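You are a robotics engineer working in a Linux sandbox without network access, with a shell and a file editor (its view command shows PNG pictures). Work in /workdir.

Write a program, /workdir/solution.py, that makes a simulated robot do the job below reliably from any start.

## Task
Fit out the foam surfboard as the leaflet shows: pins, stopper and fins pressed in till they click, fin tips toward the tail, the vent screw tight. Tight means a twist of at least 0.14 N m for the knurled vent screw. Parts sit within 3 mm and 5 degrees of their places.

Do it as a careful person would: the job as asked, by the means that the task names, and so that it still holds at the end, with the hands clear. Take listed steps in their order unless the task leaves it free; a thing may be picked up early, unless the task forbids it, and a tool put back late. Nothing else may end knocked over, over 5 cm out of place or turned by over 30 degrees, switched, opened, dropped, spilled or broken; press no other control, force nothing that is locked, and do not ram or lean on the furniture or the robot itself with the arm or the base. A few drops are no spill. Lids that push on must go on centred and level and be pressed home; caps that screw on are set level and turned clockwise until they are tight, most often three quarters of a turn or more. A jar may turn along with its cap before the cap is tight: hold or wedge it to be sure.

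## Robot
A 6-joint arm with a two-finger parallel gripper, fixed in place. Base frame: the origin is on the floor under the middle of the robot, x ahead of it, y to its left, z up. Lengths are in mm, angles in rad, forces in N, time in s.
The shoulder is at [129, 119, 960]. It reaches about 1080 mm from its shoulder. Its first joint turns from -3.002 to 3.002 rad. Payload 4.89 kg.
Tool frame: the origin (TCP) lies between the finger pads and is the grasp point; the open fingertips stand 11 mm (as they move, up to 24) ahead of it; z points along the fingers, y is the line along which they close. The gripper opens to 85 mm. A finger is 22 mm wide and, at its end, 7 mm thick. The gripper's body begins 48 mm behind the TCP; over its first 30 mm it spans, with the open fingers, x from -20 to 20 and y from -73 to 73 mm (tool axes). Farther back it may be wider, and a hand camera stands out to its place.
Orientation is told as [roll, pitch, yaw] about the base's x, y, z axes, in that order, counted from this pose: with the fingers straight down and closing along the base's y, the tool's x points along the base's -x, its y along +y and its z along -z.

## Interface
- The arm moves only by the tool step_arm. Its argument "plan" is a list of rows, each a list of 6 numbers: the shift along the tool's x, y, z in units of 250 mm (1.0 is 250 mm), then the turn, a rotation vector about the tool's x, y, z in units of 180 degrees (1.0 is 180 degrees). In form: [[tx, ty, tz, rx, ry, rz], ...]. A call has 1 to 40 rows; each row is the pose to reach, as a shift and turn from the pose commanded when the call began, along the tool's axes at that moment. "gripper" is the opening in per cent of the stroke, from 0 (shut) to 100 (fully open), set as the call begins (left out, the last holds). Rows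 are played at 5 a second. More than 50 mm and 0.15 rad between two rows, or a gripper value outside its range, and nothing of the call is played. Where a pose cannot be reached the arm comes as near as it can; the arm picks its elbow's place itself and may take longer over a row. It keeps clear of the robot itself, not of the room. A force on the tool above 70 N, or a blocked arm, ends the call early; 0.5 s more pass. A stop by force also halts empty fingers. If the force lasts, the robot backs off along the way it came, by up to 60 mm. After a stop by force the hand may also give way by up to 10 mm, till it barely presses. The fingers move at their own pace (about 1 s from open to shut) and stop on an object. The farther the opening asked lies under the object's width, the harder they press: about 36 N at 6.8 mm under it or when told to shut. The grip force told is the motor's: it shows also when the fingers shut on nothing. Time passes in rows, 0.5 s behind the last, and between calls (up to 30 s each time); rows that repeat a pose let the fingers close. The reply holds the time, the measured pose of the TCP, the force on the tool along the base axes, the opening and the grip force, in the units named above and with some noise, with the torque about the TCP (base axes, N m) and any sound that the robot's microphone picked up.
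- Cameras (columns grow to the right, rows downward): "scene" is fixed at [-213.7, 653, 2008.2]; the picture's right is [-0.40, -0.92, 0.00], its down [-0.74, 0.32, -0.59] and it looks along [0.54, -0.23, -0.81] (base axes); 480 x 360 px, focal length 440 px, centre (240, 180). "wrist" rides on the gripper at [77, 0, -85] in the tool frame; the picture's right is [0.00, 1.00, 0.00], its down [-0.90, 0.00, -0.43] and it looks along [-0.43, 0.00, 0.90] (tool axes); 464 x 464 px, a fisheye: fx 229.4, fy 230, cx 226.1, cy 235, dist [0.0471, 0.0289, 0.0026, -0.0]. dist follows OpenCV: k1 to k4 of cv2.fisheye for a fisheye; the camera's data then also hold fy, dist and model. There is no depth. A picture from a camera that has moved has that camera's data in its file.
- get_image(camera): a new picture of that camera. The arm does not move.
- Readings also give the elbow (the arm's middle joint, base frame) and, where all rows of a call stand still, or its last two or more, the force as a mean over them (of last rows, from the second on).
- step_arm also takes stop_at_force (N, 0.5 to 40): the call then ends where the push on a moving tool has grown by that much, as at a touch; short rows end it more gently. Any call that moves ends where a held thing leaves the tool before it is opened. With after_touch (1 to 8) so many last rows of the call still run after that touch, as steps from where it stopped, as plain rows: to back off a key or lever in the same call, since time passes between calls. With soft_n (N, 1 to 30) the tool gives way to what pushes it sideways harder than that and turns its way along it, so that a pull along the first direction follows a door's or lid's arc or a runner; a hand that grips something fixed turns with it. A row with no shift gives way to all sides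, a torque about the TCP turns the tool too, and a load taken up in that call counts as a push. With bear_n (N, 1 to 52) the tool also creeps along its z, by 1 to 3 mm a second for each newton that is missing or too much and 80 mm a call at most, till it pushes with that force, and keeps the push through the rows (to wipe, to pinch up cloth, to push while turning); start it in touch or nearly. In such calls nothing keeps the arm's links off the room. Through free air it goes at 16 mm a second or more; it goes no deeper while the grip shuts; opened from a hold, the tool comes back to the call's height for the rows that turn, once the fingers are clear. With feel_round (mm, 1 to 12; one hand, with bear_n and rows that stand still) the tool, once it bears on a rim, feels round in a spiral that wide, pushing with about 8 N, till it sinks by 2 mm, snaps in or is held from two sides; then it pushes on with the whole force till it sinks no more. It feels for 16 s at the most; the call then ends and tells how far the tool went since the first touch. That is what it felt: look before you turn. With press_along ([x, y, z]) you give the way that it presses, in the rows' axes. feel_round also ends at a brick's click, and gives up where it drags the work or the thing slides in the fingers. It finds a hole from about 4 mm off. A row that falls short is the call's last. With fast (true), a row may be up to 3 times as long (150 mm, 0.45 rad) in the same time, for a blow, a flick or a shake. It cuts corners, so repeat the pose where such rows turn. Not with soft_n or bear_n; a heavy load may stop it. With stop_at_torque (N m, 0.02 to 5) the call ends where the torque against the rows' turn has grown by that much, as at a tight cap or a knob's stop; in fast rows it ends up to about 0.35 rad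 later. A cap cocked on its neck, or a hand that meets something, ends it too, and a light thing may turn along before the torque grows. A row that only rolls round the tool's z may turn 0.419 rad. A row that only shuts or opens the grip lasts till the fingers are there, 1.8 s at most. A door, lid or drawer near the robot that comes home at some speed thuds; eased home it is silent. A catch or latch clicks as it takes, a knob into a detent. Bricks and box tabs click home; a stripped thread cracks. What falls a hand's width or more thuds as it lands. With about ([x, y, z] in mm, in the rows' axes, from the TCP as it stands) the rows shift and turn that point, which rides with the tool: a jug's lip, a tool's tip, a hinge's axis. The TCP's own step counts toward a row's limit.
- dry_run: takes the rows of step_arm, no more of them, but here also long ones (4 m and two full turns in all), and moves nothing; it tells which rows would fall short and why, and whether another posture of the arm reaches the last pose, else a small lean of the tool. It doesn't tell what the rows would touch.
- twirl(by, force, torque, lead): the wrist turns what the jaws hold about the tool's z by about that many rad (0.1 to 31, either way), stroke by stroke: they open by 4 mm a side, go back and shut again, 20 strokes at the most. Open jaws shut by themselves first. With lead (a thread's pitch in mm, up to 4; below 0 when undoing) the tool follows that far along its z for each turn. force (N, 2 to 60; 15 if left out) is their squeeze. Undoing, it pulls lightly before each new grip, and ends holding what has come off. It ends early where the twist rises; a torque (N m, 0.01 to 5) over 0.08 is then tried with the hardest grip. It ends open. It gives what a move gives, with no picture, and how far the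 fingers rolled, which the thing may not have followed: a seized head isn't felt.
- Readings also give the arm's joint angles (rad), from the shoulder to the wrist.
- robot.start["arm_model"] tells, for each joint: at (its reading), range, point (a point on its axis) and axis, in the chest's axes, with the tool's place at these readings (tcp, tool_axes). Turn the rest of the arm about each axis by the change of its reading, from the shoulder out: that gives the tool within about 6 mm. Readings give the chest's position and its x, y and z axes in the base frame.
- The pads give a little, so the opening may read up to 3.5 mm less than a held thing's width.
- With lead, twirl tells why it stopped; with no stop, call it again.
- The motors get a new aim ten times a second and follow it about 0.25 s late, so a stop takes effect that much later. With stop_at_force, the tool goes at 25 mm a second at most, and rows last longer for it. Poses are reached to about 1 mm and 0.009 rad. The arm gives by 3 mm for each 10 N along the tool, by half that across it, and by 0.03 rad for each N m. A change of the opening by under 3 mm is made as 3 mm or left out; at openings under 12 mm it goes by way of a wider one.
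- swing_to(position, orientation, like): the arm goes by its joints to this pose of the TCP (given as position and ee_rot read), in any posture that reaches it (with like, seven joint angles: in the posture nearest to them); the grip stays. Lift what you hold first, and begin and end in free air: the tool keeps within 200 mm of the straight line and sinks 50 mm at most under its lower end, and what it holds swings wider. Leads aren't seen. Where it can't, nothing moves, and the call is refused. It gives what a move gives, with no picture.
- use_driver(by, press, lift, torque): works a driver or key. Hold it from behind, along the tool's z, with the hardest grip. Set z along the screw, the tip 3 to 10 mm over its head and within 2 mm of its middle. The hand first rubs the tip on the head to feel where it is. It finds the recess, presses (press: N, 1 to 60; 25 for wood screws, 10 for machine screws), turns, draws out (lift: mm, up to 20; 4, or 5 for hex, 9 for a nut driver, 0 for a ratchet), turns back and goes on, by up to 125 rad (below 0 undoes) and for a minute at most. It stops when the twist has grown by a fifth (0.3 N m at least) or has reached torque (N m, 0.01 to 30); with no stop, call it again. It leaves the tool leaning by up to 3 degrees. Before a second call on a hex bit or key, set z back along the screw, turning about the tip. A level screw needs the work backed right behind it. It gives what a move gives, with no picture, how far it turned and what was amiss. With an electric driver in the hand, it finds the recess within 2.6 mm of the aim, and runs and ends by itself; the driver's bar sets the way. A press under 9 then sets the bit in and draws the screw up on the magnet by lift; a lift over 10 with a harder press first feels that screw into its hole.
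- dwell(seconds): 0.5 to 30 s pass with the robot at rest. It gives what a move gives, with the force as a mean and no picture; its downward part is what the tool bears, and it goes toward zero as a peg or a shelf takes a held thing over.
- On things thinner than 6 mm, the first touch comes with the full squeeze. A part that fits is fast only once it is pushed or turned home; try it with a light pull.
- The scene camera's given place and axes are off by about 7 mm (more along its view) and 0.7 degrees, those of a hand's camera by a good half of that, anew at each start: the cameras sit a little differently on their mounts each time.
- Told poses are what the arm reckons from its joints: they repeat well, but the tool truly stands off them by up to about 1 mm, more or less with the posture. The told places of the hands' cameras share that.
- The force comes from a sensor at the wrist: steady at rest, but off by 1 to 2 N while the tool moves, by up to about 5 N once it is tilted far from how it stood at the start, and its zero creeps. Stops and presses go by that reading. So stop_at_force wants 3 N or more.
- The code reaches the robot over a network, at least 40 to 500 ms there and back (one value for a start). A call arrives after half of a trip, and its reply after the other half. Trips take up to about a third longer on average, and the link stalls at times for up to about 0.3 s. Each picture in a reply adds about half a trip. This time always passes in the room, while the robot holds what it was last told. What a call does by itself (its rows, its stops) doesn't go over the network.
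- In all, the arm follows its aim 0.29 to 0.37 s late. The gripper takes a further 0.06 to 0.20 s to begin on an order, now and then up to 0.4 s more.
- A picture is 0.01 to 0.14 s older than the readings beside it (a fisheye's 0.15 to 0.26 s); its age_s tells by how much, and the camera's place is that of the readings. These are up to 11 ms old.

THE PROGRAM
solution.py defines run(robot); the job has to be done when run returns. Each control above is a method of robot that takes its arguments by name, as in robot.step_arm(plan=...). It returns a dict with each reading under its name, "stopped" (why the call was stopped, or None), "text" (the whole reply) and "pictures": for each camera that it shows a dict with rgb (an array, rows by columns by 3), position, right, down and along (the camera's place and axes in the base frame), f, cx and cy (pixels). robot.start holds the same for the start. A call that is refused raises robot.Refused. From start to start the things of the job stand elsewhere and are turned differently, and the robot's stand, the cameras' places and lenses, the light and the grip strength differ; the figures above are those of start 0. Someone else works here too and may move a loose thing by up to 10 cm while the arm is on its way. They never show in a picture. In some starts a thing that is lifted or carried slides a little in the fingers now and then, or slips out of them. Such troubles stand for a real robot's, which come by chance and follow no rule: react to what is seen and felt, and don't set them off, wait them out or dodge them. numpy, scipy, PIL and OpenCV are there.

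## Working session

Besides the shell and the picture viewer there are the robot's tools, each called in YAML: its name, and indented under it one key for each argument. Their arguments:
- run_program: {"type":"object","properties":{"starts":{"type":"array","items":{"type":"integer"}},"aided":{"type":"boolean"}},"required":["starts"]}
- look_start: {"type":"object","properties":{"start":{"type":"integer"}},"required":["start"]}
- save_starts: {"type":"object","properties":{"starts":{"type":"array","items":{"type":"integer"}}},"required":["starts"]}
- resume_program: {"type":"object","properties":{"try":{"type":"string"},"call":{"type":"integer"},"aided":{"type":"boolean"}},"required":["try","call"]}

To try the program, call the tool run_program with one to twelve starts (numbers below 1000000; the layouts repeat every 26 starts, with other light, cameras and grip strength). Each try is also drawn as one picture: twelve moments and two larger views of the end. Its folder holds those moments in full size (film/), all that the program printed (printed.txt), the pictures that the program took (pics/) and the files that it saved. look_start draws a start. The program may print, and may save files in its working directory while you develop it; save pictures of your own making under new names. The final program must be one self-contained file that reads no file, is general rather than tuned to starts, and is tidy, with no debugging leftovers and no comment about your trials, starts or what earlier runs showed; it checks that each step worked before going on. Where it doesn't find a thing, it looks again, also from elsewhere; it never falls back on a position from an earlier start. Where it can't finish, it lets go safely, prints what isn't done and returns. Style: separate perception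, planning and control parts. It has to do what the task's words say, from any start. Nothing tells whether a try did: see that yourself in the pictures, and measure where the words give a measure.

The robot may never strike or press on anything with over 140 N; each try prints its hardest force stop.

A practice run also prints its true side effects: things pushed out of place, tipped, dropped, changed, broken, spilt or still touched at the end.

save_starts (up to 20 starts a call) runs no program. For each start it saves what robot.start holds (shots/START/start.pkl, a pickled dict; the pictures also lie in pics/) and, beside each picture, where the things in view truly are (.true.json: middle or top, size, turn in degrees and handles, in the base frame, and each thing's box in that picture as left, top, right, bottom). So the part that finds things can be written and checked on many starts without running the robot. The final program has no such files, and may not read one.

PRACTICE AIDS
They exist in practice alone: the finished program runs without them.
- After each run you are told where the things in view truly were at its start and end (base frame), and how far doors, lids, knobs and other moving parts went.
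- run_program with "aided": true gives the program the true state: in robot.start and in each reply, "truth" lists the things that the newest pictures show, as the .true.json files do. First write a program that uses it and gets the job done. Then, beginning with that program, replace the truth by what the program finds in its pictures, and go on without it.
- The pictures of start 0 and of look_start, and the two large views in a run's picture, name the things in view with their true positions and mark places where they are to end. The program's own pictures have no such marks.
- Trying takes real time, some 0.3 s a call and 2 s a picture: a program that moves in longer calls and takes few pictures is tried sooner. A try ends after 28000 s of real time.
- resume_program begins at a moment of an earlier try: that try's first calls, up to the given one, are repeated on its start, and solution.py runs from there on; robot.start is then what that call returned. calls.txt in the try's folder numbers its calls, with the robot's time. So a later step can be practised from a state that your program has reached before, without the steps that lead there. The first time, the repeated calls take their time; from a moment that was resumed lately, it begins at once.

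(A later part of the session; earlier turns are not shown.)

View /workdir/tmp/m1.png

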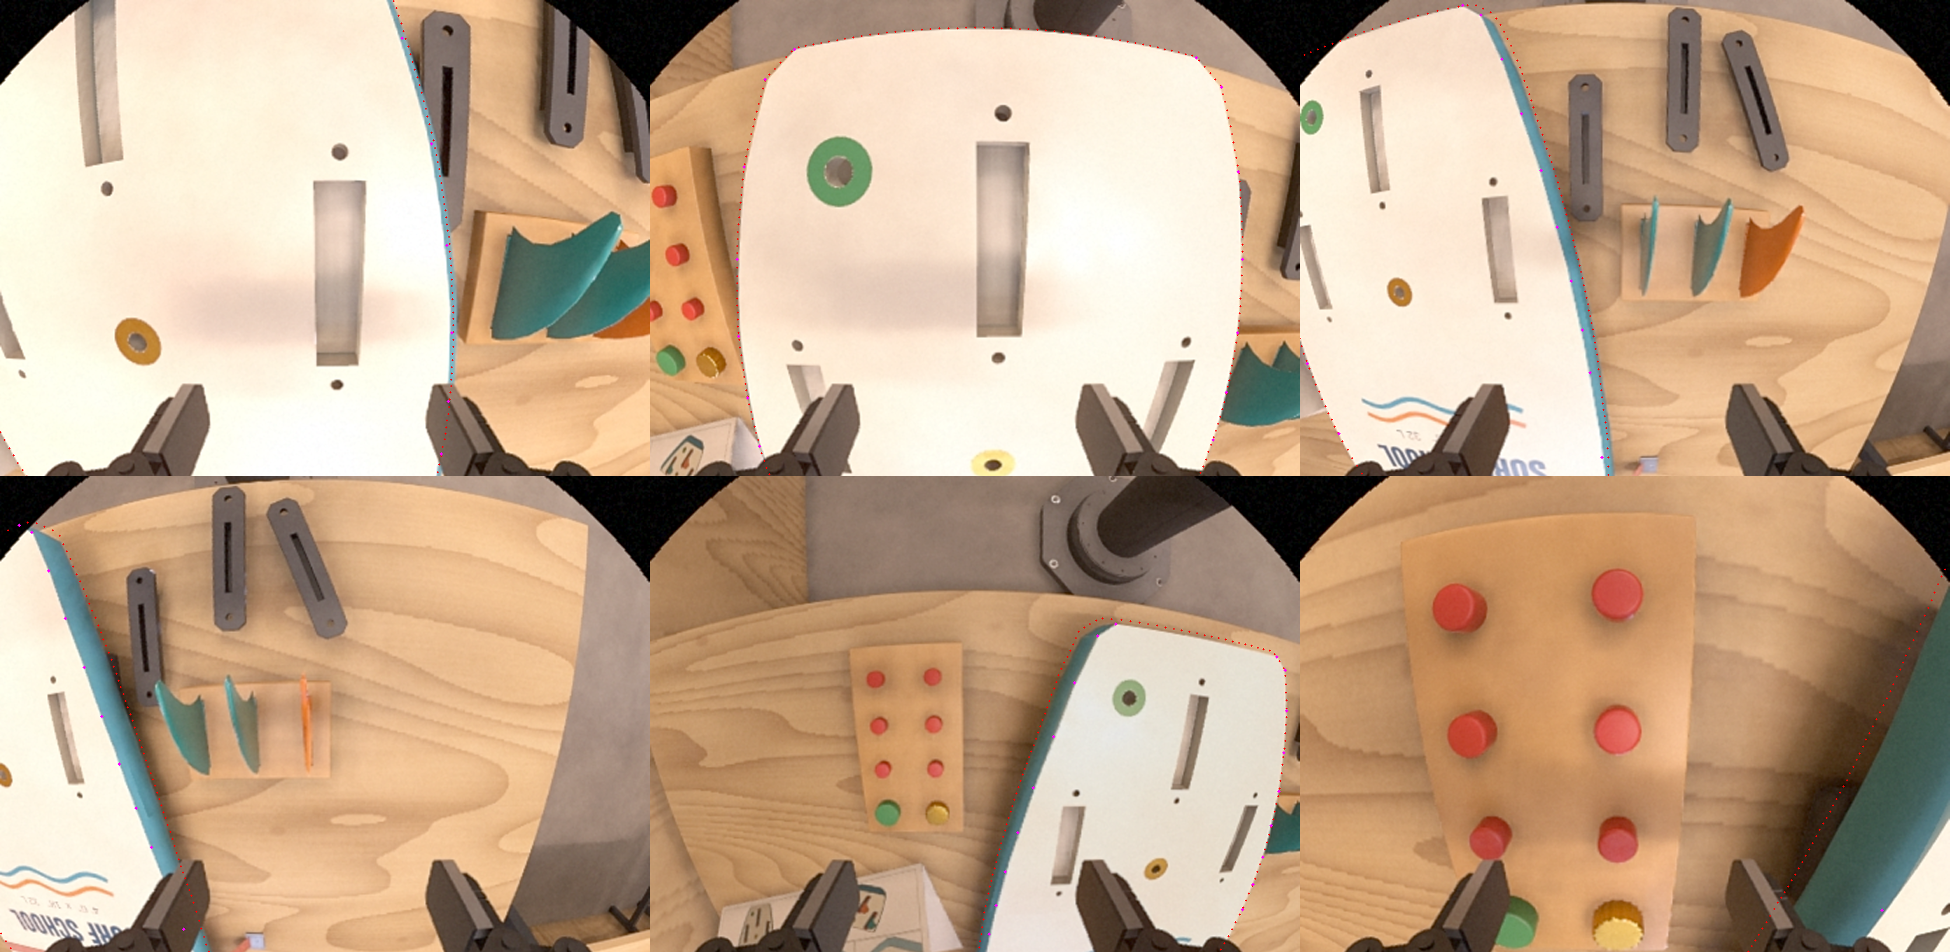

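```bash
cd /workdir; ls; wc -l src/*; cat mk.sh; cat src/1_geometry.py src/2_models.py
```

```text
dev
mk.sh
pics
runs
shots
solution.py
src
start0
tmp
  171 src/1_geometry.py
  177 src/2_models.py
  121 src/3_views.py
  134 src/4_board.py
  192 src/5_parts.py
  294 src/6_planning.py
   70 src/7_control.py
   70 src/8_job.py
 1229 total
#!/bin/bash
# mk.sh [extra files]: solution.py = src/* + extras
cd /workdir; cat src/[0-9]_*.py "$@" > solution.py; python3 -c "import ast;ast.parse(open('solution.py').read())" && wc -l solution.py
"""Fit out a foam surfboard as its leaflet shows.

The order is: three fin boxes, six pins, the vent screw, the leash stopper,
two side fins, the centre fin. Everything is found with the wrist camera.

Lengths are in mm, angles in rad and poses are 4 x 4 matrices. Once the board
is found, all poses are in the board's frame: the origin lies on the deck in
the middle of the centre pocket, x points to the nose and z up.
"""
import itertools
import math
from dataclasses import dataclass, replace
from functools import cached_property, lru_cache

import cv2
import numpy as np
from scipy import ndimage
from scipy.optimize import least_squares, minimize
from scipy.spatial import ConvexHull
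from scipy.spatial.transform import Rotation

# =============================================================================
# Geometry
# =============================================================================

X, Y, Z = np.eye(3)
DOWN = np.diag([-1.0, 1.0, -1.0])


def unit(vectors):
    return vectors / (np.linalg.norm(vectors, axis=-1, keepdims=True) + 1e-12)


def turn(vector):
    return Rotation.from_rotvec(vector).as_matrix()


def turn_vector(rotation):
    return Rotation.from_matrix(rotation).as_rotvec()


def wrap(angle):
    return (angle + math.pi) % (2 * math.pi) - math.pi


def pose(position=(0, 0, 0), rotation=np.eye(3)):
    matrix = np.eye(4)
    matrix[:3, :3], matrix[:3, 3] = rotation, position
    return matrix


def inverse(frame):
    return pose(-frame[:3, 3] @ frame[:3, :3], frame[:3, :3].T)


def place(frame, points):
    return points @ frame[:3, :3].T + frame[:3, 3]


def shifted(frame, shift):
    return pose(frame[:3, 3] + shift, frame[:3, :3])


def nudged(frame, change):
    """The frame after a shift and a turn along its own axes."""
    return frame @ pose(change[:3], turn(change[3:]))


def distance(first, second):
    return float(np.linalg.norm(first[:3, 3] - second[:3, 3]))


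def lean(frame):
    """The angle between a frame's z and the vertical."""
    return math.acos(np.clip(frame[2, 2], -1, 1))


def heading(frame):
    return math.atan2(frame[1, 0] - frame[0, 1], frame[0, 0] + frame[1, 1])


def swing(start, end):
    """The smallest rotation that takes one direction into another."""
    axis = np.cross(start, end)
    return turn(unit(axis) * math.atan2(np.linalg.norm(axis), start @ end))


class Solid:
    """A convex body, known by its corners and by the planes of its faces."""

    def __init__(self, corners, planes=None):
        self.corners = np.asarray(corners, float)
        if planes is None:
            planes = np.unique(ConvexHull(self.corners).equations.round(5), axis=0)
        self.planes = planes

    def placed(self, frame):
        return Solid(place(frame, self.corners), self.planes @ inverse(frame))

    @cached_property
    def bounds(self):
        return self.corners.min(axis=0), self.corners.max(axis=0)

    def gap(self, points):
        """How far points lie outside it, at the least; negative inside."""
        return (points @ self.planes[:, :3].T + self.planes[:, 3]).max(axis=-1)

    def entry(self, eye, rays, margin=0.0):
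        """Where rays from an eye enter it, in ray lengths; infinite for a miss."""
        height = self.planes[:, :3] @ eye + self.planes[:, 3] - margin
        slope = rays @ self.planes[:, :3].T
        slope = np.where(np.abs(slope) < 1e-9, 1e-9, slope)
        crossing = -height / slope
        enter = np.where(slope < 0, crossing, 0).max(axis=-1)
        leave = np.where(slope > 0, crossing, np.inf).min(axis=-1)
        return np.where(enter < leave, enter, np.inf)

    def outline(self, eye, spacing):
        """Points on its silhouette, `spacing` rad apart, and the way out at each."""
        rays = self.corners - eye
        axis = unit(unit(rays).mean(axis=0))
        flat = rays @ swing(Z, axis)[:, :2] / np.maximum(rays @ axis, 1e-3)[:, None]
        ring = rays[cv2.convexHull(flat.astype(np.float32), returnPoints=False).ravel()]
        sides = np.roll(ring, -1, axis=0) - ring
        spans = np.linalg.norm(np.roll(unit(ring), -1, axis=0) - unit(ring), axis=1)
        ends = np.cumsum(spans)
        count = max(8, int(ends[-1] / spacing))
        marks = (np.arange(count) + 0.5) * ends[-1] / count
        index = np.searchsorted(ends, marks)
        share = 1 - (ends[index] - marks) / spans[index]
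        points = ring[index] + sides[index] * share[:, None]
        return points + eye, unit(np.cross(sides[index], points))


def block(low, high):
    return Solid(list(itertools.product(*zip(low, high))))


def prism(outline, bottom, top):
    return Solid([(x, y, z) for x, y in outline for z in (bottom, top)])


def lathe(profile, sides=24):
    """A round body about z from its (radius, height) pairs."""
    angles = np.arange(sides) * 2 * math.pi / sides
    return Solid([(r * math.cos(a), r * math.sin(a), z) for r, z in profile for a in angles])


def lattice(low, high, step):
    """Evenly spaced points that fill a box, as an array of x by y by z by 3."""
    axes = [np.linspace(a, b, max(1, round((b - a) / step) + 1)) for a, b in zip(low, high)]
    return np.stack(np.meshgrid(*axes, indexing="ij"), axis=-1)


def gap_to(solids, points):
    return np.min([solid.gap(points) for solid in solids], axis=0)


def skin(solids, step):
    """Points that cover the faces of some solids, about `step` apart."""
    points = []
    for solid in solids:
        for a, b, c in solid.corners[ConvexHull(solid.corners).simplices]:
            count = math.ceil(2 * max(np.linalg.norm(side) for side in (b - a, c - a, c - b)) / step)
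            points += [a + (i * (b - a) + j * (c - a)) / count
                       for i in range(count + 1) for j in range(count + 1 - i)]
    points = np.array(points)
    _, kept = np.unique(np.rint(points / step), axis=0, return_index=True)
    return np.vstack([points[kept]] + [solid.corners for solid in solids])


# =============================================================================
# Models: the hand, the parts and the board
# =============================================================================

CAMERA = np.array([77.0, 0.0, -85.0])
FULL_OPENING = 85.0
FLANGE = 8.0


def fingertip(opening):
    """How far the fingertips stand ahead of the TCP: the fingers swing on links."""
    return math.sqrt(57.5 ** 2 - (opening / 2 - 5.7) ** 2) - 33


def hand_solids(opening):
    """The fingers, their links and the gripper's body, in the tool's frame."""
    y, z = opening / 2, fingertip(opening)
    knuckle = 61 + 8 * math.sin(opening / FULL_OPENING * math.pi / 2)
    back = -68 - opening / 4
    links = [
        (11.0, [(y, z), (y + 7, z), (y + 14, z - 38), (y, z - 38)]),
        (11.0, [(y + 6, z - 36), (y + 14, z - 36), (y + 33, z - 48), (y + 33, z - 57), (y + 6, z - 52)]),
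        (19.5, [(y + 5, z - 46), (y + 18, z - 44), (19, -88), (4, -84)]),
        (12.0, [(y + 33, z - 48), (y + 20, z - 50), (30, -98), (knuckle, back - 12), (knuckle + 4, back)]),
    ]
    solids = [Solid([(x, side * a, b) for x in (-half, half) for a, b in shape])
              for half, shape in links for side in (-1, 1)]
    palm = [(x, a, -54) for x in (-20, 20) for a in (-22, 22)]
    body = lathe([(39, -72), (39, -150)], sides=12)
    return solids + [Solid(np.vstack([palm, body.corners]))]


@lru_cache(maxsize=None)
def hand_balls(opening):
    """The hand with its camera and mounting as balls: their centres and radii."""
    points = skin(hand_solids(opening), 8)
    balls = [(*CAMERA + (4, 0, -9), 27), (55, 0, -112, 18), (0, 0, -165, 46), (0, 0, -200, 48)]
    balls = np.vstack([np.column_stack([points, np.zeros(len(points))]), balls])
    return balls[:, :3], balls[:, 3]


@dataclass(frozen=True)
class Grip:
    """Where the pads can meet a part: the point between them and the line along which they close."""
    point: tuple
    axis: tuple
    width: float
    cost: float = 0.0


@dataclass(frozen=True, eq=False)
class Kind:
    """A sort of part. Its origin is the middle of the face that it is seated on."""
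    name: str
    form: str       # "box", "plug" (a round head on a shank) or "fin"
    colour: str
    solids: tuple
    height: float   # above its origin
    depth: float    # below its origin
    tips: float     # the height of the fingertips when it is held for fitting
    grips: tuple    # the one for fitting first
    rests: tuple    # the tilts that it can lie at, as rotation vectors; upright first
    symmetry: int   # how many turns about its z leave it as it was

    @property
    def width(self):
        return self.grips[0].width

    @cached_property
    def corners(self):
        return np.vstack([solid.corners for solid in self.solids])

    @cached_property
    def skin(self):
        return skin(self.solids, 6)

    def alike(self, frame):
        """All the poses that look like this one."""
        return [frame @ pose(rotation=turn(Z * 2 * math.pi * k / self.symmetry)) for k in range(self.symmetry)]


def box_kind():
    outline = [(a * x, b * y) for x, y in ((78, 8), (69, 17)) for a in (-1, 1) for b in (-1, 1)]
    solids = (prism(outline, 0, FLANGE), block((-50, -11, -16), (50, 11, 0)))
    grips = [Grip((x, 0, 4), (0, 1, 0), 34, abs(x) / 100) for x in (0, -20, 20, -40, 40, -58, 58)]
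    return Kind("fin box", "box", "black", solids, height=FLANGE, depth=16, tips=-4, grips=tuple(grips),
                rests=(0 * X, 1.22 * X, math.pi * X), symmetry=2)


def plug_kind(name, colour, head, height, shank, depth):
    solids = (lathe([(head / 2, 0), (head / 2, height - 1), (head / 2 - 1, height)]),
              lathe([(shank / 2, 0), (shank / 2, 2 - depth), (shank / 2 - 1.2, -depth)], sides=12))
    leaning = math.atan2(depth, (head - shank) / 2 + 1.2)
    return Kind(name, "plug", colour, solids, height, depth, tips=1.5,
                grips=(Grip((0, 0, height / 2), (0, 1, 0), head),),
                rests=(0 * Y, leaning * Y, math.pi / 2 * Y, math.pi * Y), symmetry=24)


def fin_kind(name, colour, height):
    """A swept blade on a tab; each section is (share of height, rear, front, half thickness)."""
    sections = [(0, -48, 48, 3.5), (0.08, -44, 45, 3.5), (0.18, -42, 41, 3.5), (0.32, -41, 33.5, 3.5),
                (0.5, -44, 20, 3.5), (0.64, -50, 7, 3.2), (0.81, -62, -17, 2.8),
                (0.94, -70.5, -45, 2.0), (0.985, -69, -57, 1.5), (1, -65, -62, 1.0)]

    def blade(first, last):
        return Solid([(x, side * y, share * height)
                      for share, rear, front, half in sections[first:last + 1] for side in (-1, 1)
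                      for x, y in ((rear, 0.6), (0.4 * rear + 0.6 * front, half), (front, 0.8))])

    solids = [blade(*span) for span in ((0, 1), (1, 3), (3, 4), (4, 5), (5, 9))]
    solids.append(block((-38.5, -3.2, -15), (38.5, 3.2, 0)))
    return Kind(name, "fin", colour, tuple(solids), height, depth=15, tips=32,
                grips=(Grip((0, 0, 48), (0, 1, 0), 7),),
                rests=(0 * X, math.pi / 2 * X, -math.pi / 2 * X), symmetry=1)


BOX = box_kind()
PIN = plug_kind("pin", "red", 18, 13, 6, 20)
VENT = plug_kind("vent screw", "brass", 27.5, 14, 10, 12)
STOPPER = plug_kind("leash stopper", "green", 30, 14, 12, 14)
SIDE_FIN = fin_kind("side fin", "teal", 100)
CENTRE_FIN = fin_kind("centre fin", "orange", 110)

POCKETS = {"centre": (0, 0), "left": (120, 122), "right": (120, -122)}
POCKET_HALF = np.array([50.5, 12.0])
HOLES = {f"{name} {end}": (x + offset, y) for name, (x, y) in POCKETS.items()
         for end, offset in (("rear", -64), ("front", 64))}
VENT_RING, LEASH_RING = (155, 0), (-40, -80)
CIRCLES = [(*hole, 3.5) for hole in HOLES.values()] + [(*VENT_RING, 16), (*LEASH_RING, 17)]
FLAT_SPOTS = [(235, 0), (235, 70), (235, -70), (60, 62), (60, -62), (-45, 70)]
DECK = [(-105, 100), (-93, 117), (-50, 135), (0, 151), (50, 166), (100, 178), (150, 188),
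        (200, 196), (250, 202), (380, 211), (700, 211)]
BOARD = Solid([(x - (bulge if x < 0 else 0), side * (y + bulge), z) for x, y in DECK
               for side in (-1, 1) for bulge, z in ((0, 0), (6, -12), (6, -32), (-6, -60))])


@dataclass(eq=False)
class Part:
    kind: Kind
    pose: np.ndarray
    held: bool = False
    home: np.ndarray = None     # where it stood in its holder

    @property
    def may_be_sunk(self):
        """Whether what lies below its origin may be hidden in a holder."""
        return not self.held and lean(self.pose) < 0.3

    @property
    def position(self):
        return self.pose[:3, 3]

    @property
    def solids(self):
        return [solid.placed(self.pose) for solid in self.kind.solids]


@dataclass(eq=False)
class Seat:
    name: str
    kind: Kind
    pose: np.ndarray
    part: Part = None


def leaflet():
    """The places to be filled, in the order of the leaflet's steps."""
    def seat(name, kind, spot, height):
        return Seat(name, kind, pose((*spot, height)))

    return ([seat(f"{name} fin box", BOX, spot, 0) for name, spot in POCKETS.items()]
            + [seat(f"{name} pin", PIN, spot, FLANGE) for name, spot in HOLES.items()]
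            + [seat("vent screw", VENT, VENT_RING, 0), seat("leash stopper", STOPPER, LEASH_RING, 0)]
            + [seat(f"{name} fin", SIDE_FIN, POCKETS[name], FLANGE) for name in ("right", "left")]
            + [seat("centre fin", CENTRE_FIN, POCKETS["centre"], FLANGE)])
```

```bash
cd /workdir; cat src/3_views.py src/5_parts.py
```

```text
# =============================================================================
# Perception: pictures
# =============================================================================

FAR = 5000.0


def ramp(values, zero, one):
    return np.clip((values - zero) / (one - zero), 0, 1)


class Camera:
    """The wrist camera's lens, and what is learnt about its mount and its colours."""

    def __init__(self, picture):
        self.focal = np.array([picture["f"], picture.get("fy", picture["f"])])
        self.centre = np.array([picture["cx"], picture["cy"]])
        self.distortion = np.r_[np.asarray(picture["dist"], float)[::-1], 1.0]
        self.size = np.array(picture["rgb"].shape[1::-1])
        self.mount = np.eye(4)
        self.white = np.full(3, 220, np.float32)

    def pixels(self, rays):
        radius = np.hypot(rays[..., 0], rays[..., 1]) + 1e-9
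        angle = np.arctan2(radius, rays[..., 2])
        scale = angle * np.polyval(self.distortion, angle ** 2) / radius
        return rays[..., :2] * scale[..., None] * self.focal + self.centre

    def rays(self, pixels):
        flat = (pixels - self.centre) / self.focal
        radius = np.linalg.norm(flat, axis=-1, keepdims=True)
        angles = np.linspace(0, 1.5, 600)
        angle = np.interp(radius, angles * np.polyval(self.distortion, angles ** 2), angles)
        return np.concatenate([unit(flat) * np.sin(angle), np.cos(angle)], axis=-1)

    def covers(self, pixels):
        """Whether pixels lie in the picture and inside the fisheye's circle."""
        inside = ((pixels >= 3) & (pixels <= self.size - 4)).all(axis=-1)
        return inside & (np.linalg.norm(pixels - self.centre, axis=-1) < 0.55 * self.size[0])


class View:
    """One picture with the poses of the camera and the tool that took it."""

    def __init__(self, camera, picture, frame, tool, opening):
        self.camera, self.tool, self.opening = camera, tool, opening
        self.rgb = picture["rgb"].astype(np.float32)
        axes = np.column_stack([picture["right"], picture["down"], picture["along"]])
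        self.told = inverse(frame) @ pose(picture["position"], Rotation.from_matrix(axes).as_matrix())
        self.pose = self.told @ camera.mount
        self.maps = {}

    @property
    def eye(self):
        return self.pose[:3, 3]

    def project(self, points):
        return self.camera.pixels((points - self.eye) @ self.pose[:3, :3])

    def rays(self, pixels):
        return self.camera.rays(pixels) @ self.pose[:3, :3].T

    @cached_property
    def hand(self):
        return [solid.placed(self.tool) for solid in hand_solids(self.opening)]

    def depths(self, solids=()):
        """For each pixel, how far the view is free of the hand and of these solids."""
        width, height = self.camera.size
        pixels = lattice((1.5, 1.5), (width - 2.5, height - 2.5), 4).transpose(1, 0, 2)
        rays = self.rays(pixels)
        depth = np.where(self.camera.covers(pixels), FAR, 0)
        for solid, margin in [(s, 2.0) for s in self.hand] + [(s, 0.0) for s in solids]:
            depth = np.minimum(depth, solid.entry(self.eye, rays, margin))
        return cv2.resize(depth.astype(np.float32), (width, height), interpolation=cv2.INTER_NEAREST)

    @cached_property
    def clear(self):
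        """1 where the picture shows the room, 0 where it shows the hand or nothing."""
        return (self.depths() == FAR).astype(np.float32)

    def sees(self, pixels):
        return sample(self.clear, pixels) > 0.9

    def likeness(self, colour):
        if colour not in self.maps:
            white = self.camera.white
            balanced = np.minimum(cv2.GaussianBlur(self.rgb, (0, 0), 0.7) / white, 255 / white.max())
            self.maps[colour] = colour_likeness(balanced, colour).astype(np.float32)
        return self.maps[colour]


def sample(image, pixels):
    """The image's values at any array of pixel positions."""
    flat = pixels.reshape(-1, 2)
    count = len(flat)
    rows = np.zeros((count // 512 + 1, 512, 2), np.float32)
    rows.reshape(-1, 2)[:count] = flat
    values = cv2.remap(image, rows, None, cv2.INTER_LINEAR)
    return values.reshape(-1, *image.shape[2:])[:count].reshape(pixels.shape[:-1] + image.shape[2:])


def colour_likeness(rgb, colour):
    """From 0 to 1: how much each pixel looks like a part's colour; the deck is (1, 1, 1)."""
    red, green, blue = np.moveaxis(np.log(rgb + 0.035), -1, 0)
    warm, yellow = red - green, green - blue
    if colour == "red":
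        return ramp(warm - yellow, 0.15, 0.4) * ramp(warm, 0.25, 0.45)
    if colour == "brass":
        return (ramp(yellow - 1.5 * warm, 0.15, 0.35) * ramp(warm, -0.15, -0.03)
                * ramp(warm - 0.3 * yellow, 0.28, 0.15))
    if colour == "orange":
        return (ramp(warm - 0.33 * np.minimum(yellow, 0.8), 0.17, 0.28)
                * ramp(warm - yellow, 0.6, 0.35))
    if colour == "green":
        return ramp(warm, -0.03, -0.15) * ramp(yellow, 0.08, 0.22)
    if colour == "teal":
        return ramp(warm - 0.6 * yellow, -0.03, -0.14) * ramp(yellow, 0.42, 0.3) * ramp(yellow, -0.24, -0.14)
    return ramp(rgb.max(axis=-1), 0.62, 0.48) * ramp(warm + yellow, 0.38, 0.2) * ramp(warm, -0.25, -0.12)


# =============================================================================
# Perception: the parts
# =============================================================================

GOOD_FIT = 0.55


@dataclass
class Fit:
    pose: np.ndarray
    quality: float  # the share of the visible outline that lies on edges of the right colour
    doubt: float    # how far it could still be shifted along its x or y

    @property
    def good(self):
        return self.quality > GOOD_FIT and self.doubt < 1.5


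def visible_outline(part, view, others):
    """The points of a part's silhouette that nothing hides, and the way out at each in the picture."""
    solids = part.solids
    points, ways = [], []
    for solid in solids:
        rim, way = solid.outline(view.eye, 2.0 / view.camera.focal[0])
        free = np.ones(len(rim), bool)
        for other in solids:
            if other is not solid:
                free &= np.isinf(other.entry(view.eye, rim + 0.5 * way - view.eye, 0.3))
        points.append(rim[free])
        ways.append(way[free])
    points, ways = np.vstack(points), np.vstack(ways)
    pixels = view.project(points)
    free = view.camera.covers(pixels)
    if part.may_be_sunk:
        free &= place(inverse(part.pose), points)[:, 2] > -0.5
    for other in view.hand + list(others):
        free &= other.entry(view.eye, points - view.eye, 1.0) > 0.995
    return points[free], unit(view.project(points + 0.2 * ways) - pixels)[free]


def find_edges(view, colour, pixels, ways, reach):
    """Along each way: how many pixels off the part's colour ends, and how clearly it does."""
    offsets = np.arange(-reach - 3, reach + 3.1, 0.5)
    lines = pixels[:, None] + ways[:, None] * offsets[:, None]
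    across = (ways @ [[0, 1], [-1, 0]])[:, None]
    colours = sum(sample(view.rgb, lines + k * across) for k in (-1, 0, 1)) / 3
    slope = ndimage.gaussian_filter1d(colours, 1.4, axis=1, order=1)
    contrast = np.linalg.norm(slope / (colours.mean(axis=1, keepdims=True) + 15), axis=-1)[:, 6:-6]
    like = ndimage.uniform_filter1d(sample(view.likeness(colour), lines), 3, axis=1)
    ending = np.clip(like[:, 2:-10] - like[:, 10:-2], 0, 1)
    offsets = offsets[6:-6]
    best = (contrast * (ending + 0.05) * (1 - 0.4 * (offsets / reach) ** 2))[:, 1:-1].argmax(axis=1) + 1
    rows = np.arange(len(best))
    before, peak, after = (contrast[rows, best + k] for k in (-1, 0, 1))
    refined = np.clip(0.5 * (after - before) / np.maximum(2 * peak - before - after, 1e-6), -1, 1)
    return offsets[best] + 0.5 * refined, ramp(ending[rows, best], 0.05, 0.5) * ramp(peak, 0.005, 0.03)


def fit_part(part, views, slack, others=(), reaches=(7, 5, 3, 2, 2)):
    """Move a part's model onto its outline in the views.

    `slack` says how far it may be from where it is thought to be: three shifts
    and three turns, along its own axes.
    """
    slack = np.asarray(slack, float)
    change = np.zeros(6)
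    for reach in reaches:
        current = replace(part, pose=nudged(part.pose, change))
        probes = [nudged(part.pose, change + step) @ inverse(current.pose) for step in np.eye(6) * 1e-3]
        rows = []
        for view in views:
            points, ways = visible_outline(current, view, others)
            if len(points):
                pixels = view.project(points)
                slopes = [((view.project(place(probe, points)) - pixels) * ways).sum(axis=1) * 1e3
                          for probe in probes]
                rows.append(np.column_stack([*slopes, *find_edges(view, part.kind.colour, pixels, ways, reach)]))
        if not rows:
            return Fit(part.pose, 0.0, FAR)
        rows = np.vstack(rows)
        slopes, offsets, clarity = rows[:, :6], rows[:, 6], rows[:, 7]
        step = np.zeros(6)
        for scale in (reach, reach / 2, reach / 3, reach / 3):
            weights = clarity / (1 + ((offsets - slopes @ step) / scale) ** 2)
            step = np.linalg.solve(slopes.T * weights @ slopes + np.diag(slack ** -2.0),
                                   slopes.T @ (weights * offsets) - change / slack ** 2)
        change += step
    support = clarity * ramp(np.abs(offsets - slopes @ step), 1.6, 0.8)
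    firmness = support @ np.minimum(slopes[:, :2] ** 2, 4) + slack[:2] ** -2.0
    return Fit(nudged(part.pose, change), float(support.sum() / max(len(support), 16)),
               float(firmness.min() ** -0.5))


def slack_of(kind, shift, tilt, spin):
    return np.array([shift, shift, shift, tilt, tilt, 1e-4 if kind.form == "plug" else spin])


def levelled(kind, frame):
    """The pose at the nearest tilt that the part can rest at."""
    up = frame[2, :3]
    ups = np.array([turn(rest)[2] for rest in kind.rests])
    if kind.form == "plug":
        ups = ups[:, 2:] * Z + np.abs(ups[:, :1]) * unit(up * (1, 1, 0))
    elif kind.form == "box":
        ups = np.vstack([ups, ups * (1, -1, 1)])
    return frame @ pose(rotation=swing(ups[(ups @ up).argmax()], up))


def fit_resting(part, views, others):
    """Fit a part whose tilt is unknown; a tilt that it can rest at is preferred."""
    kind = part.kind
    free = fit_part(part, views, slack_of(kind, 8, 0.1, 0.2), others)
    if free.quality < 0.6 * GOOD_FIT:
        return free
    level = fit_part(Part(kind, levelled(kind, free.pose)), views, slack_of(kind, 6, 1e-3, 0.1), others, (4, 3, 2, 2))
    return level if level.quality > free.quality - 0.07 else free


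class ColourVolume:
    """A stretch of space with what several views show of each of its cells."""

    def __init__(self, views, low, high, step, solids):
        self.views, self.solids, self.step = views, solids, step
        counts = np.ceil(np.subtract(high, low) / step)
        self.cells = lattice(low, low + counts * step, step).astype(np.float32)
        self.pixels = [view.project(self.cells).astype(np.float32) for view in views]
        self.visible = [np.linalg.norm(self.cells - view.eye, axis=-1) < sample(view.depths(solids), pixels) + 4
                        for view, pixels in zip(views, self.pixels)]

    def likeness(self, colour):
        total = sum(sample(view.likeness(colour), pixels) * visible
                    for view, pixels, visible in zip(self.views, self.pixels, self.visible))
        return (total / np.maximum(sum(self.visible), 2)) ** 2

    def guesses(self, kind, rests):
        """Poses at which the part's shape stands out in its colour, the likeliest first."""
        points = lattice(kind.corners.min(axis=0) - 12, kind.corners.max(axis=0) + 12, 2).reshape(-1, 3)
        points = np.random.default_rng(0).permutation(points[points[:, 2] > 0])
        gaps = gap_to(kind.solids, points)
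        inside, outside = points[gaps < -1][:70], points[(gaps > 4) & (gaps < 9)][:70]
        middle = inside.mean(axis=0)
        border = math.ceil(np.linalg.norm(outside - middle, axis=1).max() / self.step) + 1
        likeness = self.likeness(kind.colour)
        seeds = np.argwhere(likeness > 0.3)
        seeds = seeds[::len(seeds) // 40000 + 1]
        if not len(seeds):
            return []
        likeness = np.pad(likeness, border)
        strides = np.array(likeness.strides) // likeness.itemsize
        starts = (seeds + border) @ strides

        def mean_at(body, rotation):
            offsets = np.rint((body - middle) @ rotation.T / self.step).astype(int) @ strides
            return likeness.ravel()[starts[:, None] + offsets].mean(axis=1)

        found = []
        for rest in rests:
            round_about_z = kind.form == "plug" and abs(turn(rest)[2, 2]) > 0.99
            count = 1 if round_about_z else 18 if kind.form == "plug" else 48
            rotations = [turn(Z * k * 2 * math.pi / count) @ turn(rest) for k in range(count)]
            scores = np.array([mean_at(inside, r) - 0.7 * mean_at(outside, r) for r in rotations])
            best, which = scores.max(axis=0), scores.argmax(axis=0)
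            while best.max() > 0.12:
                index = best.argmax()
                rotation, centre = rotations[which[index]], self.cells[tuple(seeds[index])]
                found.append((best[index], pose(centre - rotation @ middle, rotation)))
                best[np.linalg.norm(seeds - seeds[index], axis=1) * self.step < 18] = 0
        return [frame for _, frame in sorted(found, key=lambda item: -item[0])]

    def parts(self, kind, rests, known, wanted):
        """Up to `wanted` parts of a kind that are not among the known ones, the best fits first."""
        found = []
        for guess in self.guesses(kind, rests)[:6 * wanted + 5 * len(rests)]:
            part = Part(kind, guess)
            if not any(overlap(part, other) for other in known + [p for q, p in found if q > 0.9]):
                fit = fit_resting(part, self.views, self.solids)
                if fit.good:
                    found.append((fit.quality, Part(kind, fit.pose)))
        parts = []
        for _, part in sorted(found, key=lambda item: -item[0]):
            if not any(overlap(part, other) for other in known + parts):
                parts.append(part)
        return parts[:wanted]


def overlap(part, other):
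    """Whether two parts of one kind are so close that they must be the same."""
    cores = [place(p.pose, Z * p.kind.height / 2) for p in (part, other)]
    return part.kind is other.kind and (
        min(gap_to(other.solids, cores[0]), gap_to(part.solids, cores[1])) < 6)
```

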